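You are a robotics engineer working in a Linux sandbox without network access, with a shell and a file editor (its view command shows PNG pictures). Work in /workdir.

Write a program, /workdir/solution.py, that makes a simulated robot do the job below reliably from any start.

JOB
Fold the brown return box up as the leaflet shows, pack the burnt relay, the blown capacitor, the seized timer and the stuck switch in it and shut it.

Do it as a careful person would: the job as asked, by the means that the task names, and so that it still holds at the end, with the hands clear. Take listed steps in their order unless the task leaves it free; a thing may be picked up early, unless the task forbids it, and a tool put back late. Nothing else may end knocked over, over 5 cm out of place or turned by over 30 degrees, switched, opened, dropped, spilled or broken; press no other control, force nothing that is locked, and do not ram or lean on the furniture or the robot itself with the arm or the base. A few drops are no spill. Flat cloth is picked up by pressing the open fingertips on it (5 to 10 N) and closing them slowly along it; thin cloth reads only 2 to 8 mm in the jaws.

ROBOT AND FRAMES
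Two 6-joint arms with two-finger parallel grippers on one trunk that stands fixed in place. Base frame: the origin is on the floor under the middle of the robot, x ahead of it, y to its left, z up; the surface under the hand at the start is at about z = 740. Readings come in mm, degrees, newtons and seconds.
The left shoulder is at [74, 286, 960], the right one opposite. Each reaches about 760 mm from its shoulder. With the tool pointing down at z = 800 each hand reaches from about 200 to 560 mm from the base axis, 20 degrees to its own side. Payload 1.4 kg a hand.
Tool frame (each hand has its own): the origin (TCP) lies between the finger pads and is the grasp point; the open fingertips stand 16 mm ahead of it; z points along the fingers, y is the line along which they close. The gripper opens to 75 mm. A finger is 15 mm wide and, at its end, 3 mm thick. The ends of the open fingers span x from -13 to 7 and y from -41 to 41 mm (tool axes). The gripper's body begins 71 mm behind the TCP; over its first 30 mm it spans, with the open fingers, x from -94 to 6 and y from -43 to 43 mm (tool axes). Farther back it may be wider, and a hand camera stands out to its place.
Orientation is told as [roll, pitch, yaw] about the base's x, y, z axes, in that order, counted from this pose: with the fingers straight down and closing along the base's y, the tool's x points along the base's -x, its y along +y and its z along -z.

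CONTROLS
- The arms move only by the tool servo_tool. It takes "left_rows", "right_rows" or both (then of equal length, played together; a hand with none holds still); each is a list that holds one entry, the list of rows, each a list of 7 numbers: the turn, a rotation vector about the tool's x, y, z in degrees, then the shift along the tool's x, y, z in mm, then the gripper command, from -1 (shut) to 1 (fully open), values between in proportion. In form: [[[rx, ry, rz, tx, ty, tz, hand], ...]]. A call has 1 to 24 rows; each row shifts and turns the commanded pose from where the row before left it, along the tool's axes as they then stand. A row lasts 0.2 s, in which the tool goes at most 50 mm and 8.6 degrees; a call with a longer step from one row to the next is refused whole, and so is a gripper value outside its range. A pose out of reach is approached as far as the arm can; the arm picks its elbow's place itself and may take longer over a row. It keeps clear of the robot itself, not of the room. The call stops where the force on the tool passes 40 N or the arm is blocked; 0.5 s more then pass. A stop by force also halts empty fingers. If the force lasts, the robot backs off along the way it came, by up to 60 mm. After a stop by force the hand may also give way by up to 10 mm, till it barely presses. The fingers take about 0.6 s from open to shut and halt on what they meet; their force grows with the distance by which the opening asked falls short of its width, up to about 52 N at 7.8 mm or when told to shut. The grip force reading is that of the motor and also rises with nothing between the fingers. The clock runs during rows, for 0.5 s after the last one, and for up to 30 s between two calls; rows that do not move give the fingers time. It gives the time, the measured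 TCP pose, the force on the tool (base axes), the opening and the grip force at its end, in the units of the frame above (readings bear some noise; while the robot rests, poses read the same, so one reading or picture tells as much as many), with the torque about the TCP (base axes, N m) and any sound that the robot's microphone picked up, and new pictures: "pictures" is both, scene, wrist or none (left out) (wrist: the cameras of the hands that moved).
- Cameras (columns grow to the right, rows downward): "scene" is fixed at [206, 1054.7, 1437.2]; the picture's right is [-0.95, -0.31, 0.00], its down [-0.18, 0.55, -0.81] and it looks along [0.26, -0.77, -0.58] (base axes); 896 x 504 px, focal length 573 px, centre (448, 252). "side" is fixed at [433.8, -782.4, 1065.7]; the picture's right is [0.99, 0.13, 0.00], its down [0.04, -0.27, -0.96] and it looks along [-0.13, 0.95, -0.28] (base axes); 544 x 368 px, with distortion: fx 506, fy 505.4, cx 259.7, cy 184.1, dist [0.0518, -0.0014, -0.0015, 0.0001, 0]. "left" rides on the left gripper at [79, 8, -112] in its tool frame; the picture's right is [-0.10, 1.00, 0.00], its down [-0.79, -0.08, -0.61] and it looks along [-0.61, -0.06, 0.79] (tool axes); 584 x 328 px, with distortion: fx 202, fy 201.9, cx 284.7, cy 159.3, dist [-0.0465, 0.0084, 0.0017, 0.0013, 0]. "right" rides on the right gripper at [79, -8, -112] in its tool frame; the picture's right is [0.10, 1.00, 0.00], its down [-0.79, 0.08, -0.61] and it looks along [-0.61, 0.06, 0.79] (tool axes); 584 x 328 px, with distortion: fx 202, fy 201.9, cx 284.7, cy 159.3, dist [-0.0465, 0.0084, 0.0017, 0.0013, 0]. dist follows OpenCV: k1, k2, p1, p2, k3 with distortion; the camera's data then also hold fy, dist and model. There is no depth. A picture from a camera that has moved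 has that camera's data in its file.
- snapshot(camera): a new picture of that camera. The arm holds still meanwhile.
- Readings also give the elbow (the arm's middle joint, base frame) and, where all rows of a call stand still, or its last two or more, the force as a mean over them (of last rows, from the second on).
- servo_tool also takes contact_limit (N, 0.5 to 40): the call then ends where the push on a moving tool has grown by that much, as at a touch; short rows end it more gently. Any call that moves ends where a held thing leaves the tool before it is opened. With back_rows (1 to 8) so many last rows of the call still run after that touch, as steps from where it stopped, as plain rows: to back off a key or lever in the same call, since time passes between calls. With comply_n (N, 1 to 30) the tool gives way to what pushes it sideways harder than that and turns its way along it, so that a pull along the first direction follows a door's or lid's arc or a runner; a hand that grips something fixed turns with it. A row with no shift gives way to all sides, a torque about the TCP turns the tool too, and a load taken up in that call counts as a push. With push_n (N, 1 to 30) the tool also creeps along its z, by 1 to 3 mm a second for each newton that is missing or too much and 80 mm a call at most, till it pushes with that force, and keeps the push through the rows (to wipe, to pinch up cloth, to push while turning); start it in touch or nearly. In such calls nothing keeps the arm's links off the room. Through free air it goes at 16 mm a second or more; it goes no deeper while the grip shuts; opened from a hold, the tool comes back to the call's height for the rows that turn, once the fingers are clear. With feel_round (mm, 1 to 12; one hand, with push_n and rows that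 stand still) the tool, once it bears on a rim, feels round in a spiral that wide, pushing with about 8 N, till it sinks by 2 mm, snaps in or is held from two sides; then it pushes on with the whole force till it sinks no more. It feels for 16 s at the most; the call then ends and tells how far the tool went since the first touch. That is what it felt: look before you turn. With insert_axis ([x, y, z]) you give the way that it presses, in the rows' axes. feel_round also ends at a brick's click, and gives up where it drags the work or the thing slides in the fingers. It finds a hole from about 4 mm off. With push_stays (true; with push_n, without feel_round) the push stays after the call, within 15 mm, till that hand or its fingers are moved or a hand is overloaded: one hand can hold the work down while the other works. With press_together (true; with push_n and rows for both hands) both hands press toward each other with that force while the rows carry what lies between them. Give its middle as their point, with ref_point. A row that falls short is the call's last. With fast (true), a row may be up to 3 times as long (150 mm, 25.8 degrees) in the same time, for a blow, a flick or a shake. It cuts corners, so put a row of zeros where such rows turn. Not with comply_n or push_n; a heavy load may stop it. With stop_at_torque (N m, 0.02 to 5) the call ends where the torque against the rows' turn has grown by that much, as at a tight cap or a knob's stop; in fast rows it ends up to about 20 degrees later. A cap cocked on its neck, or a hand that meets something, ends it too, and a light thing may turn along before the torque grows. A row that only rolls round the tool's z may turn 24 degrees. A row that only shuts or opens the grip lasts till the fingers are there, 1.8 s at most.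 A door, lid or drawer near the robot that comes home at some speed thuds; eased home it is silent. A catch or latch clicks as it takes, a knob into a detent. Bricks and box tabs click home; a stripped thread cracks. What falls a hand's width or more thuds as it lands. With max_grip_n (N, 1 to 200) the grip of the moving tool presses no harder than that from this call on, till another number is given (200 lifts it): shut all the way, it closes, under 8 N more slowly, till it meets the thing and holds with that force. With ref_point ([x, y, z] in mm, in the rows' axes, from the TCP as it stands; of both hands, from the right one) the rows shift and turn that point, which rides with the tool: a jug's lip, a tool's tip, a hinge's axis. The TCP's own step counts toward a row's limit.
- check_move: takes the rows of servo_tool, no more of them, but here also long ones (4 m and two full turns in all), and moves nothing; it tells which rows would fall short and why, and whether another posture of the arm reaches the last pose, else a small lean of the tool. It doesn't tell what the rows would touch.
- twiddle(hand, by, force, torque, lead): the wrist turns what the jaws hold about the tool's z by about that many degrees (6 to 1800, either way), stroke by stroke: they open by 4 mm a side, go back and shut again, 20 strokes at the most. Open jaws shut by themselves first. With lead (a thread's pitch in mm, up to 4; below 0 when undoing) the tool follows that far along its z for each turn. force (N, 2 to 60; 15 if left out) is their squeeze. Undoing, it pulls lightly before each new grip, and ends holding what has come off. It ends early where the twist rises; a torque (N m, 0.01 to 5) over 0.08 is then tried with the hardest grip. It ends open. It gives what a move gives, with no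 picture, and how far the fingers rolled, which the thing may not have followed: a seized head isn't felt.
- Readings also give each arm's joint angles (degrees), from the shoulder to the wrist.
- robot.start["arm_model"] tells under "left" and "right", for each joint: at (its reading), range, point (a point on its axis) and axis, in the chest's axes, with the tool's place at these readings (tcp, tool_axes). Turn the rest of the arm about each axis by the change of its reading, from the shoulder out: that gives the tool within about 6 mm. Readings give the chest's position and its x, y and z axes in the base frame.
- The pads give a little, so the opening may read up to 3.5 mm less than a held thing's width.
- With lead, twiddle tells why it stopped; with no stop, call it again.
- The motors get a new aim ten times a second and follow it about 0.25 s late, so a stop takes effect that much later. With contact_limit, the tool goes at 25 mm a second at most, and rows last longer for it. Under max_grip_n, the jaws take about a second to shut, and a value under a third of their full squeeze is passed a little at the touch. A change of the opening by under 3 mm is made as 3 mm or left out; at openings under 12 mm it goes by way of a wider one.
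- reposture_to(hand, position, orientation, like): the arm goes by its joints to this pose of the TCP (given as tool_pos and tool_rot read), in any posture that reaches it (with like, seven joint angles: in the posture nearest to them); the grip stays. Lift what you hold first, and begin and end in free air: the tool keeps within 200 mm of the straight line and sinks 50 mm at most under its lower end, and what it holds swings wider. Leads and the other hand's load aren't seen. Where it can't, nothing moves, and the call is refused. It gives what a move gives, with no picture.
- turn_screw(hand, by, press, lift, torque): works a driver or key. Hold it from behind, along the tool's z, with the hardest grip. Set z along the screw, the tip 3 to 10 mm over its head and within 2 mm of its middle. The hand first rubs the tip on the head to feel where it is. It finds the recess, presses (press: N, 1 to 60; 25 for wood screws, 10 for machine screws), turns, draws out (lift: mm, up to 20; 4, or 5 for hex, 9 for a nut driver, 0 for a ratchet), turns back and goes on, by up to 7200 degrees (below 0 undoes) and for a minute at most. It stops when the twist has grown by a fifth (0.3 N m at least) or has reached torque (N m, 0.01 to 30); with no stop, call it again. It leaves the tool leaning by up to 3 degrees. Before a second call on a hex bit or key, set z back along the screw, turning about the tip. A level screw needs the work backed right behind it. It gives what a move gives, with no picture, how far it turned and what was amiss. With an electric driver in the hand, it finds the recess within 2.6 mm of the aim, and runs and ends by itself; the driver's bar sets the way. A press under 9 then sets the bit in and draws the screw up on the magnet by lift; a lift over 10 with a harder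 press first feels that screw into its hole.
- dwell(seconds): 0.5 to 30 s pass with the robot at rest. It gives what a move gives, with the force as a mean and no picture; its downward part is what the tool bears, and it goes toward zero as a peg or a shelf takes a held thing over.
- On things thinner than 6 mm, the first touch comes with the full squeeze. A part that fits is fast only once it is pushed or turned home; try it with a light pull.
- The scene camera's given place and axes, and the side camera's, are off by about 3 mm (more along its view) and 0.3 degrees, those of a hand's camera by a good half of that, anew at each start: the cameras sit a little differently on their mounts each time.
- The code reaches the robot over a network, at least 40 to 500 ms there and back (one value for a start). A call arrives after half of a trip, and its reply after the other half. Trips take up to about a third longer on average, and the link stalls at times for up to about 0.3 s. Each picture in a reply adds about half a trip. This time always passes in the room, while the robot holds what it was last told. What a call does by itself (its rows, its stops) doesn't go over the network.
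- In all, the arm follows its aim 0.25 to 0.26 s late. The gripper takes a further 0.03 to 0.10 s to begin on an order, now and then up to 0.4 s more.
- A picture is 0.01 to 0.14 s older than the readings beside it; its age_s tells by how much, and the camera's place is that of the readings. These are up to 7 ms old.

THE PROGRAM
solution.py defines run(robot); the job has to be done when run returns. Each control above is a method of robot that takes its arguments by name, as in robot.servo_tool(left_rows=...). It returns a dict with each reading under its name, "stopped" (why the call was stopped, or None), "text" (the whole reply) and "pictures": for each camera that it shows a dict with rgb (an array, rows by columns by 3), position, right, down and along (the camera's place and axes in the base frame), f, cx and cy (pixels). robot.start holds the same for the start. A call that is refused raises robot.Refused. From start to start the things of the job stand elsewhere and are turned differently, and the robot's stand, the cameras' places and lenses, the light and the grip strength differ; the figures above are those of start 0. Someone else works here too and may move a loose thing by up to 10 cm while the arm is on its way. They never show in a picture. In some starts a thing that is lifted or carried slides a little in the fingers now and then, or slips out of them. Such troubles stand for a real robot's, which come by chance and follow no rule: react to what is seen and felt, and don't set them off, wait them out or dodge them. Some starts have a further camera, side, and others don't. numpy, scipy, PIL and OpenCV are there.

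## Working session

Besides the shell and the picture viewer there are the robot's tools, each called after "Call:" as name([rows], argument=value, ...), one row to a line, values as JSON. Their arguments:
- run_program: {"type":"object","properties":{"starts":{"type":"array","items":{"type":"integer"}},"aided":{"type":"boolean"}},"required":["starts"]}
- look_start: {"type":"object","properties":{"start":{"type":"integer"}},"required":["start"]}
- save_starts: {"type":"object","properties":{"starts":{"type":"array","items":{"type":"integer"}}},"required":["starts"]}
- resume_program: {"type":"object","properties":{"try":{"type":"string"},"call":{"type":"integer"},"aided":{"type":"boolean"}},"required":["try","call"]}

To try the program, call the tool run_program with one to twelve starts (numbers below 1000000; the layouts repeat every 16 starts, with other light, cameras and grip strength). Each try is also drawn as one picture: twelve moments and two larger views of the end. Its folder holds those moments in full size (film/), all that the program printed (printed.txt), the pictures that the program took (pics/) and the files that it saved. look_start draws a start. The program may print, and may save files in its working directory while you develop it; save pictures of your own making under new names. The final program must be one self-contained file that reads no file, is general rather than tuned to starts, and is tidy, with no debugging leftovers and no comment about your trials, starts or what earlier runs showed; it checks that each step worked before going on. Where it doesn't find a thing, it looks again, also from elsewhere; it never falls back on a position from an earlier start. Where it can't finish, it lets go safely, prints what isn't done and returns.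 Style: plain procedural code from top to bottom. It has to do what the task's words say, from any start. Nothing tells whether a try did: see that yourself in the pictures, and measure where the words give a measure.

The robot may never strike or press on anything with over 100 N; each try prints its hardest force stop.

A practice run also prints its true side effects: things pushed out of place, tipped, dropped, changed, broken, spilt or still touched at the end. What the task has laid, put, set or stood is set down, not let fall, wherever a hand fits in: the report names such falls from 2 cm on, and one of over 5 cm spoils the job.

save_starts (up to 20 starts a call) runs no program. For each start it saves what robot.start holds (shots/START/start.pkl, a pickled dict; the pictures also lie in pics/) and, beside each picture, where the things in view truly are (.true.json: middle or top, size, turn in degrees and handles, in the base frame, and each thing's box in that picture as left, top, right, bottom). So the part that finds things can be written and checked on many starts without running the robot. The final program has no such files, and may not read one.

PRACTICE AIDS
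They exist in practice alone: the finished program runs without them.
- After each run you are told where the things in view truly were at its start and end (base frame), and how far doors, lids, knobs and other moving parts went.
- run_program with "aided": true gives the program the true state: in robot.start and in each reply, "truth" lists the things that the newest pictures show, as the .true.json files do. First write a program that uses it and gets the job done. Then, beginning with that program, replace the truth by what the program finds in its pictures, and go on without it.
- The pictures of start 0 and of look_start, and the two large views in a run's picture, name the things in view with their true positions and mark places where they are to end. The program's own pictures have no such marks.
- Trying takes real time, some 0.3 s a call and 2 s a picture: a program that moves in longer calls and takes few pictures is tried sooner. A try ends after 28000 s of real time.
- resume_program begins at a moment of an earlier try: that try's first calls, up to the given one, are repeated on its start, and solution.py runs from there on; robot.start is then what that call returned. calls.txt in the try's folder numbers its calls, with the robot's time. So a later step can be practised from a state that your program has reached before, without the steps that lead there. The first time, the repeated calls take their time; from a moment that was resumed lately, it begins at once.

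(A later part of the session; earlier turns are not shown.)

```bash
cd /workdir && cat p/e_fold.py
```

```text
# ---------------------------------------------------------------- ways of handling the card

def crease(middle, out, up=UP):
    """A crease by a point of it, the way out along its flat panel, and the way in which that folds."""
    return SimpleNamespace(middle=middle, out=out, up=up, axis=np.cross(out, up), swing=np.eye(3))


def ray(K, a):
    return K.out * cos(a) + K.up * sin(a)


def arc(K, a, r):
    return K.middle + r * ray(K, a)


def polar(K, point):
    x, y = np.array([K.out, K.up]) @ (point - K.middle)
    return wrap(heading((x, y)) - 90) + 90, np.hypot(x, y)


def poise(hand, u, v, toward, work, lean=26, above=60):
    """Brings a hand over a point that it is to hold down, and the other to its place, axes and opening for work."""
    place = at(u, v, 3)
    R = across(hand, place, toward, lean, toward)
    R = swing_to_reach(hand, toward, [(place + 90 * UP, R), (place + 30 * toward, R)]) @ R
    go_both(**{hand: (place + above * UP, R, 0), OTHER[hand]: work})
    look(hand)
    return at(u, v, 3), R


def take_wall(hand, u, v, R, newtons):
    """Grips a side wall. Gives the tool axes that it is held with."""
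    before = S.heading
    go(hand, at(u, v, 28) - 50 * R[:, 2], R, 40)
    look(hand)
    place, R = at(u, v, 28), turn(UP, S.heading - before) @ R
    ahead = lag(hand)
    move(hand, [to(place + ahead - 35 * R[:, 2], R), to(place + ahead)], step=15)
    settle(hand, place)
    if not 0.8 < grip(hand, newtons) < 5 or tip(hand)[2] > place[2] + 10:
        raise Trouble('the %s hand missed the side wall' % hand)
    return R


def walls_up():
    return [side for side in HANDS[::-1] if fold(side + ' side') > 70]


def slide(station):
    """Draws the box over the table by a side wall."""
    for hand, side, v in product(HANDS[::-1], walls_up(), (0, -35, 35)):
        point, R = np.array([91.5 * SIGN[side], v]), across(hand, at(91.5 * SIGN[side], v), S.U)
        path = sliding_path(point, R, station)
        if all(reaches(hand, place + z * UP, Q) for place, Q in path for z in (0, 60)):
            break
    else:
        raise Trouble('the box is out of reach')
    rest(OTHER[hand])
    path = sliding_path(point, take_wall(hand, *point, R, 30), station)
    ahead = lag(hand) * UP
    move(hand, [to(place + ahead, Q) for place, Q in path[1:]], step=16, swing=5)
    settle(hand, path[-1][0])
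    held = opening(hand) > 0.8
    release(hand, 30, 55 * UP)
    believe(np.r_[station[:2], S.fit[2:FOLDS], station[2], S.fit[FOLDS + 1:]])
    if not held:
        raise Trouble('the box slipped from the %s hand' % hand)
    look(hand, 14, 5)


def sliding_path(point, R, station):
    """Places and axes for a hand that holds a point (u, v) of the box while that goes to a station."""
    change = station - box_pose()
    change[2] = wrap(change[2])
    return [(np.array([*placed(box_pose() + k * change, point), S.origin[2] + 28]), turn(UP, k * change[2]) @ R)
            for k in np.linspace(0, 1, 7)]


def bring(station):
    """Gets the box to a station unless it is there; after trouble, more exactly."""
    for enough in (0.9 if S.attempt and walls_up() else 1.5, 1.5, 1.5):
        if misplaced(box_pose(), station) < enough:
            return
        slide(station) if walls_up() else push_blank()
    raise Trouble('the box would not go into place')


def finger(hand, K, a):
    """Tool axes for pushing a panel over with the shut fingers. They turn with it, so as to bear on its edge."""
    return turn(K.axis, -np.interp(a, [36, 65, 100, 130], [48, 20, -6, 12])) @ K.swing @ across(hand, K.middle, K.out)


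def sweeping_start(hand, K, length, pitch=0):
    """Sets the swing that a hand needs all through folding a panel. Gives the place, axes and opening to start at."""
    for swing in sorted(range(-40, 41, 5), key=abs):
        K.swing = turn(S.U, pitch) @ turn(K.out, swing)
        if all(reaches(hand, arc(K, a, length + r), finger(hand, K, a)) for a, r in ((8, 25), (35, 70), (100, 0), (160, 25))):
            return arc(K, 0, length + 28) + 65 * UP, finger(hand, K, 0), 0
    raise Trouble('the %s hand cannot reach its work' % hand)


def get_under(hand, K, length, depth, height):
    """Feels for the table beside a panel, then slips the shut fingertips under its edge, a little above the table."""
    R, ahead = finger(hand, K, 0), lag(hand) * [1, 1, 0]
    spot = arc(K, 0, length + 22) + ahead
    move(hand, [to(spot + 15 * UP), pressing(hand, spot, R, -3 * UP)], step=14)
    K.middle[2] = tip(hand)[2]
    move(hand, [to(arc(K, 0, length + 22) + ahead + 12 * UP, R), to(arc(K, 0, length + 4) + height * UP),
                to(arc(K, 0, length - depth - 5) + height * UP)], step=12)


def push_round(hand, K, a, r, lever, peak, push):
    """Pushes a panel on round its crease, from the angle a and the radius r. Gives these anew, and the push it took.

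    The arm is soft, so it is led ahead of the panel; the holding hand tells how far the card gives way."""
    middle, held, sink = K.middle, tip(OTHER[hand]), 0
    for _ in range(14):
        b = min(a + 30, peak + 4)
        radius = lever if b > 90 else r + np.clip(lever - max(60 - b, 0) / 7 - r, -5.5, 10)
        place, onward = K.middle + radius * (cos(b) * K.out + sin(min(b, 80)) * UP), ray(K, np.clip(b + 90, 126, 173))
        move(hand, [pressing(hand, place - sink * UP, finger(hand, K, b), push * onward)], step=20)
        push = np.clip(push + 0.11 * (place - tip(hand)) @ onward, 1, 12)
        sink = np.clip(sink + 0.6 * (tip(hand) - place)[2], 0, 6) * (b > 60)
        K.middle = middle + K.out * (K.out @ (tip(OTHER[hand]) - held))
        a, r = polar(K, tip(hand))
        if a > peak - 8 or r > lever + 22:
            break
    return a, r, push


def press_flat(hand, K, lever, push, press):
    """Presses down a panel that leans over. Tells whether it went, as the finger may slide down its face instead."""
    start, R = tip(hand), finger(hand, K, 165)
    move(hand, [pressing(hand, arc(K, b, lever), R, (push + share * (press - push)) * ray(K, b + 92))
                for b, share in ((135, 0.1), (152, 0.3), (165, 1))], step=14)
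    return K.out @ (start - tip(hand)) > 5


def sweep(hand, K, length, stands, press):
    """Folds a panel that stands at an angle on round its crease, presses it flat if told to, and lets it come back."""
    push, lever = 3.8 if stands < 40 else 1.5, length - 12 - 3 * (45 < stands < 75)
    peak = np.interp(stands, [58, 70], [122, 108]) if press else np.interp(stands, [20, 35, 49], [103, 122, 115])
    K.middle[2] += 0.65 * min(S.origin[2] + 1.5 - K.middle[2], 0)
    a, r, push = push_round(hand, K, *polar(K, tip(hand)), lever, peak, push)
    if a > 60 and r > length + 1:
        path = [to(tip(hand) + 45 * UP, finger(hand, K, a))]
    else:
        if press and a > 90:
            for left in (2, 1, 0):
                if press_flat(hand, K, lever, push, press) or not left:
                    break
                K.middle = K.middle - 6 * K.out
                push = push_round(hand, K, 70, lever, lever, 122, 0.8 * push)[2]
            a = 165
        path = [to(arc(K, b, lever), finger(hand, K, a)) for b in np.linspace(a, 0.42 * a, 5)]
        path.append(to(arc(K, 0.42 * a, length + 25)))
    move(hand, path + [to(K.middle + 35 * K.out + 105 * UP)], step=20)


def rock(end):
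    """Gives the front wall (end -1) or the back wall (1) its first bend by rocking the tray over that crease."""
    for hand, s in product(HANDS[::-1], (-1, 1)):
        R = turn(S.U, 24 * end) @ across(hand, at(91.5 * s, 35 * end), S.U)
        if all(reaches(hand, *rocked(91.5 * s, end, R, a)) for a in (-8, 0, 58)):
            break
    else:
        raise Trouble('the box is out of reach')
    rest(OTHER[hand])
    R = take_wall(hand, 91.5 * s, 35 * end, R, 50)
    move(hand, [pressing(hand, *rocked(91.5 * s, end, R, a), -9 * min(1, a / 14) * UP) for a in (14, 28, 42, 55)], step=20)
    move(hand, [to(*rocked(91.5 * s, end, R, a)) for a in (36, 18, 0)], step=20)
    release(hand, 30, -55 * R[:, 2])


def rocked(u, end, R, a):
    T, pivot = turn(S.U, -a * end), at(0, 81.6 * end)
    return pivot + T @ (at(u, 35 * end, 28) - pivot), T @ R


# ---------------------------------------------------------------- the sides and their ears

def edge_axes(hand, K, lean, corner):
    """Tool axes for lifting the blank's far edge; with corner, that end of the fingertip is lowest and leads."""
    R, end = across(hand, arc(K, 0, 212), K.out, lean), S.V * np.sign(corner)
    return turn(np.cross(UP, end), abs(corner)) @ turn(np.cross(K.out, end), abs(corner)) @ R if corner else R


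def lift_edge(hand, K, R, push):
    """Lifts the flat blank by its edge, which clings to a finger's pad. Tells whether that held."""
    ref = pad(R, K.out, 70)
    spot = arc(K, 0, 247) + lag(hand) * [1, 1, 0]
    move(hand, [to(spot + 18 * UP, R), pressing(hand, spot, R, -4 * UP, ref)], ref, step=14)
    K.middle[2] = tip(hand, ref)[2]
    move(hand, [pressing(hand, arc(K, 0, 232), R, -n * K.out - 5 * UP, ref) for n in (3, push)], ref, step=10)
    r, path = polar(K, tip(hand, ref))[1], []
    for a in (0, 3, 6, 10, 16, 25, 35, 45, 56, 42, 28):
        Q = turn(K.axis, np.interp(a, [0, 35, 56], [0, 24.5, 31])) @ R
        Q = swing_to_reach(hand, Q[:, 1], [(arc(K, a, r - 40), Q)], ref, 70) @ Q
        path.append(pressing(hand, arc(K, a, r), Q, ray(K, a + 90) - push * ray(K, a), ref))
    for part in (path[:6], path[6:9]):
        move(hand, part, ref, step=20)
        if polar(K, tip(hand, ref))[1] < r - 4.5 * push:
            move(hand, [to(arc(K, 25, r + 30), R), to(arc(K, 0, 250) + 50 * UP)], ref)
            return False
    move(hand, path[9:] + [to(arc(K, 27, r + 22), R), to(arc(K, 22, r + 50))], ref)
    return True


def bend_side(side):
    """Gives a side wall its first bend: one hand holds it down, the other tilts the rest of the blank up."""
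    s, hand, name = SIGN[side], OTHER[side], side + ' side'
    bring(FLAT_STATION)
    inward = -s * S.U
    R = across(hand, at(-120 * s, 0), inward, 5)
    pin(side, *poise(side, 116 * s, 20, inward, (at(-120 * s, 0, 60), R, 70), 35, 45), 20, 3 * inward)
    look(hand)
    K = crease(at(91.5 * s, 0), -s * S.U)
    for lean, corner, push in ((5, 7, 6), (5, -7, 6), (16, 0, 6), (10, 7, 9), (10, -7, 9)):
        if lift_edge(hand, K, edge_axes(hand, K, lean, s * corner), push):
            break
    unpin(side)
    expect(name, 16)
    look(side, 14, 4, [(name, 0, 36)] + [(hand + ' side', 0, 50)] * creased(hand + ' side'))
    if fold(name) < 6:
        raise Trouble('the %s did not bend' % name)


def raise_side(side):
    """Folds a side wall far over, so that it springs back to upright."""
    s, holder, name = SIGN[side], OTHER[side], side + ' side'
    bring(FLAT_STATION)
    for press, enough in ((31, 86.5), (33, 86), (35, 85.5), (35, 84.5), (35, 80)):
        K = crease(at(91.5 * s, 0, 1.5), s * S.U)
        pin(holder, *poise(holder, -40 * s, 0, K.out, sweeping_start(side, K, 49)), 22, 4 * K.out)
        look(side)
        K.middle = at(91.5 * s, 0, 1.5)
        get_under(side, K, 49, 10, 3)
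        sweep(side, K, 49, fold(name), press)
        unpin(holder)
        expect(name, 86)
        for end in ('front', 'back'):
            expect('%s %s ear' % (side, end), -25)
        go(holder, at(25 * s, -20, 105), upright(S.heading))
        look(holder, unsure=[(name, 0, 112), (side + ' front ear', -60, 10), (side + ' back ear', -60, 10)])
        if fold(name) > enough:
            return
    raise Trouble('the %s does not stand' % name)


def ear_crease(side, end):
    s = SIGN[side]
    K = crease(at(91.5 * s, 78.3 * end, 28), end * S.V, -s * S.U)
    K.swing = swing_to_reach(side, S.U, [(arc(K, a, 42) + 52 * UP, ear_axes(K, a)) for a in (-30, 0, 50)])
    return K


def ear_axes(K, a):
    return turn(K.axis, a) @ K.swing @ upright(S.heading)


def swing_ear(hand, K, start):
    """Grips an ear and turns it inward."""
    R, ahead = ear_axes(K, max(start, -30)), lag(hand)
    move(hand, [to(arc(K, start, 38) + ahead + 35 * UP, R, 50), to(arc(K, start, 38) + ahead)], step=15)
    if 0.8 < grip(hand, 25) < 5:
        move(hand, [pressing(hand, arc(K, a, 38), ear_axes(K, a), 1.5 * ray(K, a + 90))
                    for a in np.linspace(max(start, -30), 68, 8)[1:]], step=12)
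    release(hand, 30, 45 * UP)


def pinch_ear(hand, K, start, lead):
    """Pushes an ear on round with one finger, and pinches it flat against its side wall.

    The finger widens upward, so it meets the ear by lead nearer to the crease than its tip is."""
    R = ear_axes(K, 0)
    ref = pad(R, K.up, 60)
    path = [pressing(hand, arc(K, a, np.interp(a, [start, 70], [50 - lead, 35])) + lead * K.out - 2 * UP, R,
                     (a > start) * 1.5 * ray(K, a + 90), ref) for a in np.linspace(start, 130, 7)]
    move(hand, [to(path[0][0] + 45 * UP, R, 60)], ref, step=30)
    move(hand, path, ref, step=14)
    flat = K.middle - 31 * K.out + 2 * K.up - 3 * UP
    move(hand, [to(flat + lag(hand) * [0.5, 0.5, 0], R, 0, 5), to(None, rows=2)], max_grip_n=30)
    away = flat + 8 * K.up + (42 + lead) * K.out
    move(hand, [to(flat + 8 * K.up + 6 * K.out, R, 50, 3), to(away), to(away + 50 * UP)], step=18)


def fold_ear(side, end):
    s, holder, name = SIGN[side], OTHER[side], side + (' back ear' if end > 0 else ' front ear')
    bring(FLAT_STATION)
    K = ear_crease(side, end)
    work = arc(K, fold(name), 38) + 48 * UP, ear_axes(K, np.clip(fold(name), -30, 0)), 50
    pin(holder, *poise(holder, -42 * s, -25 * end, s * S.U, work))
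    look(side, unsure=[(name, -60, 100)])
    for _ in range(3):
        if fold(name) < 10:
            swing_ear(side, ear_crease(side, end), np.interp(fold(name), [-50, -40, 10], [-48, -40, -15]))
            expect(name, 30)
        elif fold(name) < 80:
            pinch_ear(side, ear_crease(side, end), fold(name) - (35 if end > 0 else 50), 7 if end > 0 else 23)
            expect(name, 88)
        else:
            break
        look(side, unsure=[(name, -60, 100)])
    unpin(holder)
    if fold(name) < 80:
        raise Trouble('the %s does not stay in' % name)


# ---------------------------------------------------------------- the front wall

def straddling(K, v, z, gap, lean, push, down, rows=0):
    """A waypoint with the right hand's outer fingertip at v and z from the front crease, pushing in and down."""
    place = K.middle - v * K.out + (z - 1.5) * UP + gap / 2 * (UP * sin(lean) - K.out * cos(lean))
    return pressing('right', place, across('right', K.middle, K.out, lean), -push * K.out - down * UP, TIP, gap, rows)


def stand_front():
    """Holds the floor down and stands the front wall up, with the right hand's jaws astride it. Gives its crease."""
    K = crease(at(0, -81.7, 1.5), -S.V)
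    R = across('right', K.middle, K.out, 50)
    swing = swing_to_reach('right', UP, [(arc(K, 0, 135) + z * UP, R) for z in (0, 70)])
    R = swing @ R
    pin('left', *poise('left', -10, 16, K.out, (arc(K, 0, 130) + 70 * UP, R, 0), 30, 70), 20, 3 * K.out)
< truncated lines 326-459 >
...():
    """Folds the flap only so far that it stays springy and will hold the lid shut."""
    for enough in (48, 44, 37):
        bring(MAIN_STATION)
        fold_on_lid('left', 'flap', 0, 283.7, S.V, 40, 0, 0)
        if fold('flap') > enough:
            return
    raise Trouble('the flap did not fold')


def behind_lid(wall, lid, r, off):
    """The point off the lid's outer face, r from its crease, with the back wall and the lid at these angles."""
    return on_panel('lid', 0, 130.4 + r, -off, {'back wall': wall, 'lid': lid})


def raise_back():
    bring(MAIN_STATION)
    R = across('left', at(0, 200), S.V, 50)
    pin('right', *poise('right', 0, 5, S.V, (at(0, 350, 90), R, 0), 18, 75))
    look('left', unsure=[('back wall', 0, 56)])
    wall, lid = fold('back wall'), fold('lid')
    under = behind_lid(wall, lid, 125, 18)
    under[2] = max(under[2], TABLE + 3)
    move('left', [to(under + 70 * S.V), to(under)], step=20)
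    move('left', [to(behind_lid(wall + (90 - wall) * k, lid, 120, 12 - 9 * k)) for k in (0.2, 0.4, 0.6, 0.8, 1)]
         + [to(behind_lid(90, *point)) for point in ((lid, 120, 25), (0, 25, 25), (0, 20, 3), (0, 20, -18))], step=20)
    move('left', [to(at(0, 150, 80)), to(at(0, 280, 90))])
    unpin('right')
    expect('back wall', 30)
    expect('lid', 3)
    look('right', 14, 4, [('back wall', 10, 70), ('lid', 0, 36)])
    if fold('back wall') < 21:
        raise Trouble('the back wall did not come up')


# ---------------------------------------------------------------- packing and shutting

SLOTS = ((38, 32), (-38, 32), (38, -27), (-38, -27))
LID_FOLDS = ('back wall', 'lid', 'flap')


def in_tray(place):
    return np.all(np.abs(in_box(place)[:2]) < (90, 80))


def parts_in_box():
    """Where in the box the right hand's camera sees parts, from the place that shows most of them."""
    most = []
    for u, v, z, yaw in ((-10, -15, 95, 0), (20, -35, 110, 25), (-40, 10, 105, -20)):
        if len(most) < len(PARTS):
            go('right', at(u, v, z), upright(yaw, 5), 75)
            view = look('right')
            seen = parts_near(righted(view, S.fit[3:6]), S.origin, 100, PART_TOP + 3)
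            most = max(most, [in_box(part.place) for part in seen if in_tray(part.place)], key=len)
    return most


def pack_part(part):
    slot = max(SLOTS, key=lambda slot: min(apart(np.array([*slot, 0]), S.packed), 50))
    goal = at(*slot, 3)
    taken = take_part(part, [(goal, S.heading - 90, 25)], S.spots)
    if not taken:
        S.spots.append(part.place)
    elif taken[1] is not goal:
        if put_down(*taken, 65):
            S.spots.append(taken[1])
    elif carry(taken[0], at(*slot, S.level + 68), taken[2], S.level + 68):
        look(taken[0])
        if put_down(taken[0], at(*slot, 3), taken[2], 0):
            S.packed.append(np.array([*slot, 0]))


def pack():
    bring(MAIN_STATION)
    rest('left')
    S.spots, S.parked, S.surveys = sorted(S.parked or S.spots, key=lambda spot: spot[0]), [], 0
    for _ in range(24):
        if not S.spots or len(S.packed) >= len(PARTS) and not S.surveys:
            if len(parts_in_box()) >= len(PARTS) or len(S.packed) >= len(PARTS) and S.surveys:
                return
            S.spots = [spot for spot in survey() if not in_tray(spot)]
            continue
        spot = S.spots.pop()
        seen = [part for part in inspect(spot) if not in_tray(part.place)]
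        if seen and not (in_tray(spot) and apart(seen[0].place, S.spots) < 30):
            S.spots = [spot for spot in S.spots if apart(spot, [seen[0].place]) > 30]
            if len(S.packed) >= len(PARTS):
                S.packed = parts_in_box()
            pack_part(seen[0])
        elif in_tray(spot):
            S.packed.append(in_box(spot))
    raise Trouble('only %d of the parts are in the box' % len(S.packed))


def move_both(left, right, step, **options):
    """Moves the end of the left hand's lower finger, its jaws wide open, and the middle of the right hand's tips."""
    low = pad(S.command['left'][1], S.V, 75)
    play({'left': spread('left', left, low, step, 8), 'right': spread('right', right, TIP, step, 8)}, **options)


def backing(place, lean, push=0, down=0, rows=0):
    """A waypoint with the left hand's lower fingertip at a place behind the box, pushing forward and down."""
    L = facing('left', lean)
    return pressing('left', place, L, -push * S.V - down * UP, pad(L, S.V, 75), 75, rows)


def tucking(place, lean, gap, push=0, down=0, rows=0, side=1):
    """A waypoint with the right hand's upper (side 1) or lower fingertip at a place, pushing back and down."""
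    R = facing('right', lean)
    return pressing('right', place - R @ (pad(R, side * S.V, gap) - TIP), R, push * S.V - down * UP, TIP, gap, rows)


def facing(hand, lean):
    """Tool axes with the tips swung toward the box and outward, set right by the turn that the hand was seen to be off."""
    R = across(hand, S.origin, -SIGN[hand] * S.V, lean)
    return Rotation.from_rotvec(np.radians(S.askew[hand])).as_matrix() @ turn(R[:, 1], -23) @ R


def finger_end(hand, side):
    return tip(hand, pad(read_pose(hand)[1], side, opening(hand)))


def stand_back():
    """The left hand's open jaws stand the back wall up against the tray, which the right hand stops.

    Gives the place where the lower finger bears on that wall."""
    R = across('right', at(0, -80), -S.V, 45)
    go_both((at(0, 350, 55), facing('left', 54), 75), (at(0, -140, 75), R, 0))
    look('right', unsure=[('back wall', 10, 90), ('lid', -12, 80)] + [('flap', 0, 76)] * bool(S.attempt))
    stop = at(0, -86, 28) + lag('right')
    look('left')
    move_both([backing(at(0, 285, 14), 54)], [to(stop - 25 * S.V), to(stop)], 15)
    move_both([backing(at(0, v, z), 54, push, down) for v, z, push, down in ((160, 30, 2, 0), (110, 35, 3, 1), (83, 35, 7, 1))],
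              [pressing('right', stop, R, 4 * S.V, rows=10)], 14)
    back = np.minimum(finger_end('left', S.V), [np.inf, np.inf, S.origin[2] + 37])
    move_both([backing(back, 41, 5, 2, 4)], [to(None)], 14)
    move_both([backing(back, 41, 1.5, 2.5, 3)], [to(stop, R, rows=3), to(stop - 50 * S.V + 20 * UP)], 25)
    expect('back wall', 90)
    return back


def lid_tilt():
    """How far the lid leans over the tray from upright."""
    return fold('back wall') + fold('lid') - 90


def tip_lid(back, lean, unsure):
    """Leans the left hand till its upper finger holds the lid at the angle for tucking the flap. Gives that lean."""
    R = across('right', S.origin, -S.V, 65)
    for _ in range(5):
        move_both([backing(back, lean, 1.5, 2.5, 3)], [to(at(-30, -140, 70), turn(R[:, 1], -10) @ R, 75)], 25)
        expect('back wall', 90)
        expect('lid', 65)
        look('right', unsure=[('lid', 38, 84)] + unsure)
        if abs(lid_tilt() - 65) < 4:
            return lean
        lean += np.clip(lid_tilt() - 65, -9, 9)
    raise Trouble('the lid would not lean over')


def curl_flap(back, lean):
    """Folds a flap that stands out too straight, by pushing on its edge with the flank of the shut fingers."""
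    R, edge = across('right', at(0, -80), -S.V, 0), on_panel('flap', 0, 324)
    start, end = edge - 28 * S.V - 24 * UP, on_panel('flap', 0, 324, -4, {'flap': 100}) - 8 * UP
    move('right', [to(start - 20 * S.V, R, 0), to(start)], step=20)
    for share, push in ((0.4, 2), (0.7, 6), (0.9, 9), (0.3, 0)):
        move_both([backing(back, lean, max(push, 1.5), 2.5, 3)],
                  [pressing('right', start + share * (end - start), R, push * (S.V - 0.15 * UP), rows=3)], 12)
    move('right', [to(start - 20 * S.V)])
    expect('flap', 52)


def tuck_flap(back, lean):
    """The right hand's upper finger folds the flap in till its lower one meets the front wall, then lowers it behind that."""
    lid, ahead = lid_tilt(), lag('right')
    touch = on_panel('flap', 0, 283.7 + 28, -1.5)
    move('right', [tucking(touch + ahead + share * (14 * UP - 12 * S.V), 75, 60) for share in (2, 0)], step=12)
    for share, push in ((0.3, 1.5), (0.6, 3), (0.85, 6), (1, 11)):
        folds = {name: fold(name) + share * (end - fold(name)) for name, end in zip(LID_FOLDS, (90, 67, 102))}
        place = on_panel('flap', 0, 283.7 + 28, -1.5, folds)
        move_both([backing(back, lean, max(push, 2), 2.5, 3)], [tucking(place, 75, 60, push, 0.7, 3)], 12)
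    if not flap_is_folded():
        move_both([backing(back, lean, 1.5, 2.5, 4)], [tucking(touch - 30 * S.V, 75, 60, rows=4)], 15)
        raise Trouble('the finger slid off the flap')
    lower = finger_end('right', -S.V)
    for angle, height in ((71, 75), (75, 65), (80, 57)):
        span = 15.5, max(height - in_box(finger_end('right', -S.V))[2], 16)
        jaws = heading(span), np.hypot(*span)
        move_both([backing(back, lean + lid - angle, 10, 2.5, 3)], [tucking(lower, *jaws, 10, 1.5, 3, -1)], 12)
    upper = finger_end('right', S.V)
    move_both([backing(back, lean + lid - 86, 3, 4, 4)], [tucking(upper, *jaws, 1.5, 1, 4)], 15)
    move_both([backing(back, lean + lid - 91, 2, 6, 4)],
              [tucking(upper - 25 * S.V + 3 * UP, *jaws, rows=4), to(upper - 45 * S.V + 50 * UP)], 15)
    believe(np.r_[at(0, np.clip(in_box(lower)[1] + 78, -15, 15)), S.fit[3:]])


def flap_is_folded():
    """Whether the flap's outer face shows just above the upper finger, which may slide over it or into the dark below."""
    view = take_view('right')
    nearer = S.U * np.sign(S.U @ (view.position - tip('right')))
    strip = finger_end('right', S.V) + 5 * UP + np.outer(np.arange(12, 42, 2), nearer)
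    return np.median(sample(view, view.card * (view.colour.mean(2) > 0.2), strip[None])) > 0.6


def lid_is_shut():
    """Whether a picture from the front shows the lid shut rather than in one of the ways that it springs open."""
    go('right', S.origin + [0, -210, 88], turn(UP, 90 - S.heading) @ facing('right', 55), 75, clear=0)
    go_by('right')
    view, before, fits = take_view('right'), S.fit.copy(), []
    for angles in ((90, 90, 90), (88, 64, 30), (65, 54, 50), (52, 53, 55), (50, 42, 55), (52, 50, 12)):
        for name, angle in zip(LID_FOLDS, angles):
            expect(name, angle)
        unsure = [(name, fold(name) - 10, fold(name) + 4) for name in ('lid', 'back wall', 'flap')]
        fits.append(fit_view(view, 14, 4, unsure))
    believe(before)
    fit = max(fits, key=lambda fit: merit(view, fit))
    if believable(view, fit, 0.75):
        adopt(fit, unsure)
    return believable(view, fit, 0.75) and lid_tilt() > 82


def press_rim():
    """Presses the lid home at its front rim, while the left hand lets go of it."""
    R, rim = across('right', at(0, -65), S.V), at(0, -65, 52)
    go('right', rim + 45 * UP, R, 24, clear=0)
    ahead = lag('right') * [1, 1, 0]
    move('right', [to(rim + ahead), pressing('right', rim + ahead, R, -10 * UP)], step=8)
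    back = finger_end('left', S.V)
    move_both([backing(back + 5 * S.V + 5 * UP, 20), backing(back + 40 * S.V + 70 * UP, 30)], [to(None)], 15)
    move('right', [to(rim + ahead, R), to(rim + 20 * UP, rows=3), to(rim + 60 * UP - 30 * S.V)], step=15)
    rest('left')


def shut_lid():
    if S.attempt and misplaced(box_pose(), MAIN_STATION) < 4 and lid_is_shut():
        return
    if misplaced(box_pose(), MAIN_STATION) > (2 if S.attempt else 4):
        bring(MAIN_STATION)
    back = stand_back()
    lean = tip_lid(back, 41, [('flap', 0, 76)] * bool(S.attempt))
    for least in (52 if S.attempt else 45, 40):
        if fold('flap') < least:
            curl_flap(back, lean)
            lean = tip_lid(back, lean, [('back wall', 82, 90), ('flap', 0, 76)])
    tuck_flap(back, lean)
    press_rim()
    if not lid_is_shut():
        raise Trouble('the lid does not stay shut')


# ---------------------------------------------------------------- the job

STEPS = [('find the box', first_look), ('clear the table', clear_table),
         ('bend the left side', bend_side, 'left'), ('bend the right side', bend_side, 'right'),
         ('raise the left side', raise_side, 'left'), ('raise the right side', raise_side, 'right'),
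         ('fold in the right front ear', fold_ear, 'right', -1), ('fold in the left front ear', fold_ear, 'left', -1),
         ('fold in the right back ear', fold_ear, 'right', 1), ('fold in the left back ear', fold_ear, 'left', 1),
         ('fold the front wall', fold_front), ('bend the back wall', bend_back),
         ('fold the right wing', fold_wing, 'right'), ('fold the left wing', fold_wing, 'left'),
         ('fold the flap', fold_flap), ('raise the back wall', raise_back),
         ('pack the parts', pack), ('shut the lid', shut_lid)]
ATTEMPTS = 5


def begin(robot):
    S.robot, S.reply = robot, robot.start
    S.command = {hand: read_pose(hand) for hand in HANDS}
    S.gap = {hand: opening(hand) for hand in HANDS}
    S.twist, S.pinned, S.carrying, S.changed = dict.fromkeys(HANDS, 0), {}, None, []
    S.camera, S.compared, S.offset = 'scene', set(), {camera: np.zeros(3) for camera in ('scene', *HANDS)}
    S.creased, S.askew = np.zeros(len(PANELS), bool), dict.fromkeys(HANDS, np.zeros(3))
    S.spots, S.parked, S.packed, S.missed, S.surveys, S.clicks = [], [], [], [], 0, 0
    S.whites = {camera: [] for camera in S.offset}
    S.first_views = [make_view(camera, robot.start['pictures'][camera]) for camera in ('scene', *HANDS)]
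    believe(np.r_[430, 130, TABLE, np.zeros(3 + len(PANELS))])


def let_go():
    """Sets down what is carried, and draws both hands back from the box."""
    if S.carrying:
        S.spots.append(S.carrying[1])
        put_down(*S.carrying, 68)
    for hand in sorted(HANDS, key=lambda hand: hand in S.pinned):
        if hand in S.pinned:
            unpin(hand)
        elif tip(hand)[2] < TABLE + 85:
            move(hand, [to(tip(hand), read_pose(hand)[1])])
            release(hand, np.clip(opening(hand) + 12, 25, 75), -70 * read_pose(hand)[1][:, 2])
            if fold('back wall') > 80:      # the lid springs open
                expect('back wall', 51)
                expect('lid', 45)


def carry_out(what, step, *arguments):
    """Does a step, and starts it anew after trouble. Tells whether it got done."""
    S.changed, S.former, S.margin = [], S.fit.copy(), 10
    for S.attempt in range(ATTEMPTS):
        try:
            if S.attempt:
                let_go()
                find_again()
            step(*arguments)
            return True
        except (Trouble, S.robot.Refused) as trouble:
            print('Trouble when trying to %s: %s.' % (what, trouble))
    return False


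def run(robot):
    begin(robot)
    todo = list(STEPS)
    while todo and carry_out(*todo[0]):
        todo.pop(0)
    try:
        let_go()
        for hand in HANDS:
            rest(hand)
    except (Trouble, robot.Refused) as trouble:
        print('The hands could not be drawn back: %s.' % trouble)
    print('Not done: %s.' % ', '.join(step[0] for step in todo) if todo else 'The box is folded, packed and shut.')
```

```bash
cd /workdir && sed -n 318,465p p/e_fold.py
```

```text
def stand_front():
    """Holds the floor down and stands the front wall up, with the right hand's jaws astride it. Gives its crease."""
    K = crease(at(0, -81.7, 1.5), -S.V)
    R = across('right', K.middle, K.out, 50)
    swing = swing_to_reach('right', UP, [(arc(K, 0, 135) + z * UP, R) for z in (0, 70)])
    R = swing @ R
    pin('left', *poise('left', -10, 16, K.out, (arc(K, 0, 130) + 70 * UP, R, 0), 30, 70), 20, 3 * K.out)
    look('right', 14, 1.5, [('front wall', 0, 60)] + [('wall top', 0, 70), ('inner wall', 0, 90)] * creased('wall top'))
    if fold('front wall') < (6 if S.attempt else 12):
        raise Trouble('the front wall did not bend')
    K = crease(at(0, -81.7, 1.5), -S.V)
    K.swing = swing
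    poses = (-90, 22, 0, 0), (-50, 24, 1.5, 0), (-25, 29, 2, 0), (-10, 33, 3, 1)
    if fold('wall top') < 20:
        get_under('right', K, 102, 10, np.interp(fold('front wall'), [10, 20], [9, 12]))
        move('right', [pressing('right', arc(K, a, np.interp(a, [45, 70], [93, 86])), R,
                                1.8 * ray(K, a + 90) - (a < 50) * 1.5 * ray(K, a)) for a in range(20, 71, 10)], step=14)
        poses = (-60, 40, 1.5, 0), (-36, 44, 2, 0), (-18, 42, 3, 1)
    move('right', [straddling(K, v, z, 56, 50, push, down, 2) for v, z, push, down in (*poses, (-3, 36, 4, 2))],
         step=10, max_grip_n=200)
    return K


def roll_front(K):
    """Rolls the inner wall down over the ears, between the fingers. Gives a place to hold the doubled wall at."""
    for name, angle in (('front wall', 52), ('wall top', 56), ('inner wall', 32)):
        expect(name, angle)
    for push in (4, 7, 9):
        move('right', [straddling(K, -3, 35, 46, 36, push, 3)], step=10)
        for z, gap, lean, down in ((34, 34, 32, 5), (33, 28, 22, 9), (30, 28, 0, 12), (16, 28, 0, 12), (12, 28, 0, 18)):
            if lean or tip('right')[2] > K.middle[2] + 15:
                move('right', [straddling(K, -3, z, gap, lean, push - np.interp(z, [16, 33], [2, 0]), down, 3)], step=10)
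        if tip('right')[2] < K.middle[2] + 32:
            break
        move('right', [straddling(K, -20, 52, 46, 0, 0, 0), straddling(K, -20, 32, 56, 50, 0, 0),
                       straddling(K, -3, 32, 56, 50, 5, 1)], step=12)
    else:
        raise Trouble('the inner wall would not go down')
    for gap in (22, 16, 10):
        move('right', [straddling(K, -3, 12, gap, 0, 1, 0, 2)])
    if not 6.5 < grip('right', 25) < 12:
        raise Trouble('the inner wall did not roll in')
    wall = tip('right') * [1, 1, 0] + ((K.middle[2] + S.origin[2]) / 2 + 25) * UP
    release('right', 20, wall - tip('right'))
    return wall


def seat_tabs(wall):
    """Holds the doubled wall lightly and pushes it down till both tabs have clicked."""
    R = across('right', wall, S.V)
    for u, squeeze, push in ((0, 9, 30), (0, 14, 35), (40, 12, 33), (-40, 12, 33)):
        if S.clicks < 2:
            move('right', [to(wall + u * S.U + lag('right'), R)], step=15)
            grip('right', squeeze)
            ahead = lag('right') * [1, 1, 0]
            move('right', [pressing('right', tip('right') + ahead - 0.25 * push * UP, R, -push * UP)], step=5)
            move('right', [to(tip('right') + ahead, R), to(None, gap=20)], step=15)
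    release('right', 22 if S.clicks > 1 else 60, 70 * UP)
    unpin('left')
    rest('left')
    if S.clicks < 2:
        raise Trouble('the tabs did not click into their slots')
    for name in ('front wall', 'wall top', 'inner wall', 'left front ear', 'right front ear', 'left side', 'right side'):
        expect(name, 90)


def square_top(wall):
    """Presses the top of the doubled wall square. It is narrow, and the fingertips may slide off it."""
    for aside in (2, -2, 6):
        top, R = wall + aside * S.V + 28 * UP, across('right', wall, S.U)
        move('right', [to(top + 18 * UP, R, 40)])
        settle('right', top + 12 * UP)
        ahead = lag('right') * [1, 1, 0]
        move('right', [to(top + ahead), pressing('right', top + ahead, R, -34 * UP)], step=5)
        borne = tip('right')[2] > wall[2]
        move('right', [to(top + ahead + 10 * (not borne) * UP, R), to(top + 45 * UP)], step=20)
        if borne:
            return


def fold_front():
    bring(MAIN_STATION)
    if fold('front wall') < 12:
        rock(-1)
        expect('front wall', 22)
    S.clicks = 0
    wall = roll_front(stand_front())
    seat_tabs(wall)
    square_top(wall)
    look('right', 14, 4)


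# ---------------------------------------------------------------- the lid

def bend_back():
    """Bends the back wall a little, so that the lid floats over the table."""
    bring(MAIN_STATION)
    rock(1)
    expect('back wall', 16)
    expect('lid', 1)
    go('right', at(0, 20, 110), upright(S.heading), 75)
    look('right', 14, 4, [('back wall', 0, 36)] + [(side + ' back ear', 60, 100) for side in HANDS])
    if fold('back wall') < 8:
        for side in HANDS:
            if fold(side + ' back ear') < 84:
                fold_ear(side, 1)
        raise Trouble('the back wall did not bend')


def fold_on_lid(hand, name, u, v, out, length, press, pitch):
    """Gets under a panel of the floating lid, holds the lid down with the other hand and folds the panel."""
    holder = OTHER[hand]
    K = crease(at(u, v, 1.5), out)
    held = poise(holder, -u / 6, 192, out, sweeping_start(hand, K, length, pitch), above=85)
    look(hand)
    K.middle = at(u, v, 1.5)
    get_under(hand, K, length, 20, 8)
    move(hand, [pressing(hand, arc(K, 0, length - 21) + lag(hand) * [1, 1, 0], finger(hand, K, 0), -7 * UP - 1.5 * out)], step=12)
    pin(holder, *held, 22, 4 * out)
    if press:       # the softer the wrist has shown itself at the table, the farther it trails its reading
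        K.middle -= out * np.clip(3 + 0.5 * in_box(K.middle)[2], 0, 7)
    sweep(hand, K, length, fold(name), press)
    unpin(holder)
    expect(name, 90 if press else 50)
    if press:
        place, R = at(0, 160, 105), across(holder, S.origin, out, 12, out)
        go(holder, place, swing_to_reach(holder, out, [(place, R)]) @ R)
    look(holder if press else hand, 10, 3, [(name, 0, 112), ('back wall', 0, 36)])


def fold_wing(side):
    for _ in range(3):
        bring(WING_STATIONS[side])
        fold_on_lid(side, side + ' wing', 86.7 * SIGN[side], 220, SIGN[side] * S.U, 42, 15, 18)
        if fold(side + ' wing') > 85:
            return
    if fold(side + ' wing') < 78:
        raise Trouble('the %s wing does not stand' % side)


def fold_flap():
    """Folds the flap only so far that it stays springy and will hold the lid shut."""
    for enough in (48, 44, 37):
        bring(MAIN_STATION)
        fold_on_lid('left', 'flap', 0, 283.7, S.V, 40, 0, 0)
        if fold('flap') > enough:
            return
```

```bash
cd /workdir && cat p/c_look.py
```

```text
def merit(view, fit):
    return support(view, fit)[0]


def believable(view, fit, least=0.65):
    _, length, share = support(view, fit)
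    return length > 12 and share > least


def shadow_pattern(view, fit, cell, half):
    """A map round the box of the ground that it hides from a camera (1), and of a rim round that (-1)."""
    shape = np.zeros((2 * half + 1, 2 * half + 1), np.uint8)
    for panel, R, t in zip(PANELS, *panel_frames(fit, view.pivot)):
        rays = np.array(panel[4], float) @ R[:, :2].T + t - view.position
        shadow = view.position + rays * ((TABLE - view.position[2]) / np.minimum(rays[:, 2:], -20))
        cv2.fillConvexPoly(shape, np.round((shadow - fit[:3])[:, 1::-1] / cell + half).astype(np.int32), 1)
    return (2.0 * shape - cv2.dilate(shape, np.ones((9, 9)))).astype(np.float32)


def search(view, fit, spin, far):
    """Fits, within spin and far of the one given, whose shadows on the table cover most card and least else.

    The shadow of a tall box changes its shape from place to place, so the ground is gone over in parts."""
    cell, half, parts = 5, 76, 3 if fold('back wall') > 20 else 1
    near, found = cell * (far // cell // parts + 1), {}
    for shift in product(near * np.arange(1 - parts, parts, 2), repeat=2):
        x, y = fit[:2] + shift - near - cell * half
        size = 2 * (near + cell * half) + 1
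        evidence = sample(view, (2 * view.card - 1) * view.free, table_grid(x, x + size, y, y + size, cell))
        for change in np.arange(-spin, spin + 1, 5):
            trial = np.r_[fit[:2] + shift, fit[2:FOLDS], fit[FOLDS] + change, fit[FOLDS + 1:]]
            scores = cv2.matchTemplate(evidence, shadow_pattern(view, trial, cell, half), cv2.TM_CCORR)
            _, score, _, (j, i) = cv2.minMaxLoc(scores)
            trial[:2] += np.array([i, j]) * cell - near
            found[score] = trial
    return [found[score] for score in sorted(found)[-5:]]


def fit_view(view, shift=8, spin=1.5, unsure=()):
    """The best fit of the box near where it is believed to be; unsure gives folds with their ranges."""
    guess = S.fit.copy()
    guess[2:6] = TABLE + S.offset[view.camera][2], 0, 0, S.twist.get(view.camera, 0)
    tilt = (2, 3, 3, 2) if view.camera in HANDS else (1, 0.01, 0.01, 0.01)
    doubt = np.r_[shift, shift, tilt, spin, np.where(S.creased[1:], 3, 0.3)]
    loose = doubt.copy()
    ranges = [(FOLDS + NAMES.index(name), low, high) for name, low, high in unsure]
    for k, low, high in ranges:
        loose[k] = min(8, (high - low) / 4)

    def worth(fit):
        return merit(view, fit) - 0.5 * (((fit - guess) / doubt)[:FOLDS + 1] ** 2).sum() - 0.04 * np.abs(fit - guess).sum()

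    def folded(fit, k, a):
        return np.r_[fit[:k], a, fit[k + 1:]]

    def varied(fit):
        return [fit] + [folded(fit, k, a) for k, low, high in ranges[:1] for a in np.arange(low + 8, high, 20)]

    def round_about(radius, step):
        return [guess + np.pad(radius * way(a)[:2], (0, len(guess) - 2)) for a in range(45, 405, step)]

    undone = guess.copy()
    for k, low, high in ranges[1:]:
        undone[k] = np.clip(S.former[k], low, high)
    fit = max([refine(view, start, start, loose) for start in varied(guess)], key=worth)
    for starts in (round_about(1.5 * shift, 90), varied(undone) * bool(S.attempt), round_about(3 * shift, 60)):
        if support(view, fit)[2] < 0.93:
            fit = max([fit] + [refine(view, start, np.r_[guess[:2], start[2:]], loose) for start in starts], key=worth)
    for k, low, high in ranges:
        fit = max([folded(fit, k, a) for a in (fit[k], *np.arange(low, high + 1, 4))], key=worth)
        guess[k], doubt[k] = fit[k], 5
    return refine(view, fit, guess, doubt, (0.2, 0.1, 0.05)) if unsure else fit


def believe(fit):
    S.fit, S.origin, S.heading = fit, fit[:3], fit[FOLDS]
    S.U, S.V = way(S.heading - 90), way(S.heading)


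def go_by(camera):
    """Shifts the believed place of the box to where a camera has it: each camera and its hand are a little off."""
    believe(np.r_[S.fit[:2] + S.offset[camera][:2] - S.offset[S.camera][:2], TABLE + S.offset[camera][2], S.fit[3:]])
    S.camera = camera


def adopt(fit, unsure):
    """Believes a fit's place of the box and, of its folds, those that were in doubt."""
    told = [name in [other for other, _, _ in unsure] for name in NAMES[1:]]
    believe(np.r_[fit[:FOLDS + 1], np.where(told, fit[FOLDS + 1:], S.fit[FOLDS + 1:])])


def locate(view, spin=30, far=130, least=0.65):
    """Looks for the box farther afield in one view. Tells whether it is there.

    The folds that the present step has worked on may have come out otherwise than expected, or not at all."""
    go_by(view.camera)
    before, unsure = S.fit, [(name, -60 * ('ear' in name), 112) for name in S.changed]
    fits = []
    for folded in (before, S.former)[:1 + bool(unsure)]:
        trials = []
        for S.fit in search(view, np.r_[before[:3], 0, 0, 0, before[FOLDS], folded[FOLDS + 1:]], spin, far):
            trials.append(fit_view(view, 10, 4))
        S.fit = max(trials, key=lambda fit: merit(view, fit))
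        fits += [(merit(view, S.fit), S.fit, [])] if folded is before else []
        if unsure:
            fit = fit_view(view, 14, 4, unsure)
            fits.append((0.9 * merit(view, fit) - 1, fit, unsure))
    _, fit, unsure = max(fits, key=lambda item: item[0])
    believe(before)
    if believable(view, fit, least):
        adopt(fit, unsure)
    return believable(view, fit, least)


def look(camera, shift=8, spin=1.5, unsure=()):
    """Takes a picture and finds the box as that camera has it; a box far from its place stops the step."""
    view = take_view(camera)
    share = (0.5 if camera in S.compared else 1) * (camera != S.camera)
    shift = shift if camera in S.compared else 16
    go_by(camera)
    before = S.fit
    fit = fit_view(view, shift, spin, unsure)
    if not believable(view, fit):
        found = locate(take_view('scene'))
        go_by(camera)
        if not found:
            raise Trouble('the box was lost from sight')
        fit = fit_view(view, 14, 2, unsure)
    if believable(view, fit):
        adopt(fit, unsure)
    else:
        astray = apart(S.origin, [before[:3]]) > 30
        believe(before)
        if unsure or astray:
            raise Trouble('the box is not as it should be')
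    if apart(S.origin, [before[:3]]) > 25 + 2 * shift:
        raise Trouble('the box has been moved')
    S.offset[camera] += (S.origin - before[:3]) * [share, share, 0]
    S.twist[camera] += 0.5 * (S.fit[5] - S.twist[camera])
    S.askew[camera] = S.fit[3:6].copy()
    S.compared.add(camera)
    return view


def find_again():
    """Looks for the box from above with each camera in turn. The scene camera shows a raised lid poorly."""
    for hand in HANDS:
        unpin(hand)
        rest(hand)
    tall = fold('back wall') > 20
    spin = 40 if tall else 90 if S.creased.any() else 180
    cameras = [(hand, k) for k in range(3) for hand in HANDS[::-1]]
    cameras.insert(3 * tall, ('scene', 0))
    for least, (camera, k) in product((0.8, 0.65) if tall else [0.65], cameras):
        if camera in HANDS:
            place, R, gap = lookout(camera, k)
            go(camera, place + 30 * tall * UP, R, gap, clear=200)
        view = take_view(camera)
        if camera in HANDS:
            go(camera, *resting(camera), clear=200)
        if locate(view, spin, 200, least):
            return
    raise Trouble('the box is not to be seen')


def lookout(hand, k=0):
    """A place, axes and opening from which a hand's camera sees much of the table."""
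    x, y, lean = ((300, 150, 15), (410, 130, -5), (310, 340, 5))[k]
    return np.array([x, -y * SIGN[hand], TABLE + 210]), upright(0, lean, (-1, 0, 0)), 75


def at(u, v, z=0):
    return S.origin + u * S.U + v * S.V + z * UP


def in_box(point):
    return np.array([S.U, S.V, UP]) @ (point - S.origin)


def fold(name):
    return S.fit[FOLDS + NAMES.index(name)]


def creased(name):
    return bool(S.creased[NAMES.index(name)])


def expect(name, angle):
    S.fit[FOLDS + NAMES.index(name)] = angle
    S.creased[NAMES.index(name)] = True
    S.changed = [other for other in NAMES if other == name or other in S.changed]


def on_panel(name, u, v, lift=0, folds=()):
    """Where a point of the flat blank is now, or would be with some folds at other angles."""
    fit = np.r_[S.fit[:3], 0, 0, 0, S.fit[FOLDS:]]
    for other, angle in dict(folds).items():
        fit[FOLDS + NAMES.index(other)] = angle
    R, t = panel_frames(fit, S.origin)
    return R[NAMES.index(name)] @ [u, v, lift] + t[NAMES.index(name)]


# ---------------------------------------------------------------- finding the parts

PARTS = {'burnt relay': (40, 32, (5, 8)),       # length, width, and the middle as told from the red label
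         'blown capacitor': (47, 33, (0, 7)),
         'seized timer': (54, 44, (11, 11)),
         'stuck switch': (42, 26, (0, 0))}
PART_TOP = 20.5


def righted(view, error):
    """The view with its camera turned back by the error found for it."""
    T = Rotation.from_rotvec(np.radians(error)).as_matrix().T
    return SimpleNamespace(**{**vars(view), 'position': view.pivot + T @ (view.position - view.pivot),
                              'right': T @ view.right, 'down': T @ view.down, 'along': T @ view.along})


def redness(colour):
    red, green, blue = np.moveaxis(colour, -1, 0)
    return (red - green - np.maximum(green - blue, 0)) / (red + green + 0.15)


def red_marks(view, x0, x1, y0, y1, height=PART_TOP):
    """Middle, direction, length and breadth of each red patch at the height of a part's top."""
    grid = table_grid(x0, x1, y0, y1, 1, height)
    red = cv2.GaussianBlur(sample(view, redness(view.colour) * view.free, grid), (0, 0), 1.5)
    cores = red > np.maximum(0.055, 0.5 * cv2.dilate(red, np.ones((25, 25))))
    count, labels, stats, _ = cv2.connectedComponentsWithStats(cores.astype(np.uint8))
    marks = []
    for k in range(1, count):
        if 45 < stats[k, 4] < 750:
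            points = grid[labels == k]
            spreads, axes = np.linalg.eigh(np.cov(points[:, :2].T))
            marks.append((points.mean(0), heading(axes[:, 1]), *np.sqrt(12 * np.abs(spreads[::-1]))))
    return marks


def patch(view, image, middle, yaw, xs, ys):
    x, y = np.meshgrid(xs, ys, indexing='ij')
    return sample(view, image, middle + x[..., None] * way(yaw) + y[..., None] * way(yaw + 90))


def outline_merit(view, middle, yaw, length, width):
    """How well a top of that size, lying there, is marked out by edges and free of them inside."""
    logs = np.log(patch(view, view.colour, middle, yaw, np.arange(-34, 35), np.arange(-34, 35)) + 0.08)
    a, b, total = round(length / 2), round(width / 2), 0
    for image, a, b in ((logs, a, b), (logs.transpose(1, 0, 2), b, a)):
        steps = np.tanh(5 * np.abs(image[3:] - image[:-3]).max(2))[:, 37 - b:32 + b]
        lines = np.percentile(steps, 30, axis=1)
        total += lines[31 - a:35 - a].max() + lines[31 + a:35 + a].max() - lines[37 - a:29 + a].mean()
    return total / 4


def parts_near(view, place, far=130, height=PART_TOP):
    """The parts that a close view shows round a place: name, middle and direction of each."""
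    parts = []
    for label, yaw, length, breadth in red_marks(view, place[0] - far, place[0] + far,
                                                 place[1] - far, place[1] + far, height):
        if not (17 < length < 38 and length > 1.5 * breadth):
            continue
        red, _, blue = np.median(patch(view, view.colour, label, yaw, np.arange(-16, 17), [-9, 9]), (0, 1))
        options = []
        for name, (long, wide, (dx, dy)) in PARTS.items():
            for a in yaw + np.array([0, -5, 5, 180, 175, 185]):
                middle = label + dx * way(a) + dy * way(a + 90)
                dot = redness(patch(view, view.colour, label, a, np.arange(23, 28), np.arange(18, 23))).mean() > 0.1
                sign = {'seized timer': 2 * dot - 1, 'stuck switch': 2 * (blue - red > 0.15 * (blue + red)) - 1}
                options.append((outline_merit(view, middle, a, long, wide) + 0.6 * sign.get(name, 0), name, middle, a))
        score, name, middle, a = max(options, key=lambda option: option[0])
        if score > 0.25:
            parts.append(SimpleNamespace(name=name, place=middle * [1, 1, 0] + TABLE * UP, yaw=a, size=PARTS[name][:2]))
    if height == PART_TOP and apart(place, [part.place for part in parts]) > 35:
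        parts += lumps_near(view, place, parts)
    return sorted(parts, key=lambda part: apart(place, [part.place]))


def lumps_near(view, place, parts):
    """Other things of a part's size, found by their sharp edges: after a fall a part may hide its label."""
    plain = view.free * (view.card < 0.7)
    for part in parts:
        corners = [part.place + turn(UP, part.yaw) @ (np.array([part.size[0] / 2 + 3, part.size[1] / 2 + 3, PART_TOP]) * corner)
                   for corner in product((-1, 1), (-1, 1), (0, 1))]
        cv2.fillConvexPoly(plain, cv2.convexHull(project(view, corners).astype(np.int32)), 0)
    grid = table_grid(max(place[0] - 110, 225), place[0] + 120, max(place[1] - 110, -375), place[1] + 120, 1, 13)
    light = sample(view, view.light, grid)
    (dx, dy), soft = (np.gradient(cv2.GaussianBlur(light, (0, 0), blur)) for blur in (1.2, 4))
    edges = (np.hypot(dx, dy) - 1.2 * np.hypot(*soft) > 0.018) & (cv2.erode(sample(view, plain, grid), np.ones((7, 7))) > 0.99)
    count, labels = cv2.connectedComponents(cv2.dilate(edges.astype(np.uint8), np.ones((11, 11))))
    lumps = []
    for own in (edges & (labels == k) for k in range(1, count)):
        yaw = np.angle(((dx + 1j * dy)[own] ** 4).sum(), deg=True) / 4
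        axes = np.array([way(yaw), way(yaw + 90)])
        low, high = np.percentile(grid[own] @ axes.T, [1, 99], axis=0)
        middle, size = (low + high) / 2 @ axes + TABLE * UP, high - low
        if own.sum() > 280 and 20 < min(size) and max(size) < 85 and apart(middle, [part.place for part in parts]) > 38:
            lumps.append(SimpleNamespace(name='fallen part', place=middle, yaw=yaw + 90 * (size[1] > size[0]), size=(54, 47)))
    return lumps


def spot_parts(views, right_end):
    """Rough places of the parts in distant views."""
    spots = []
    for view in views:
        for middle, _, length, _ in red_marks(view, 130, 780, right_end, 240):
            ring = patch(view, view.colour, middle, 0, [-45, 0, 45], [-45, 0, 45]).reshape(-1, 3)
            plain = (np.ptp(ring, axis=1) < 0.2 * ring.max(1)) & (ring.min(1) > 0.2)
            if length < 40 and plain.sum() >= 3 and on_free_ground(middle):
                spots.append((np.linalg.norm(middle - view.position) / view.f, middle - PART_TOP * UP))
    places = []
    for _, place in sorted(spots, key=lambda spot: spot[0]):
        if all(np.linalg.norm(place - other) > 42 for other in places):
            places.append(place)
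    return places


def upright_view(view):
    """A hand camera's view, set right by the box if that is in it."""
    fit = fit_view(view, 14, 0.5)
    return righted(view, fit[3:6]) if believable(view, fit) else view


def on_free_ground(points):
    """Whether points keep out of the far left of the table, where the leaflet stands, or within the blank's first place."""
    return (points[..., None, :2] <= S.bounds).all(-1).any(-1)
```

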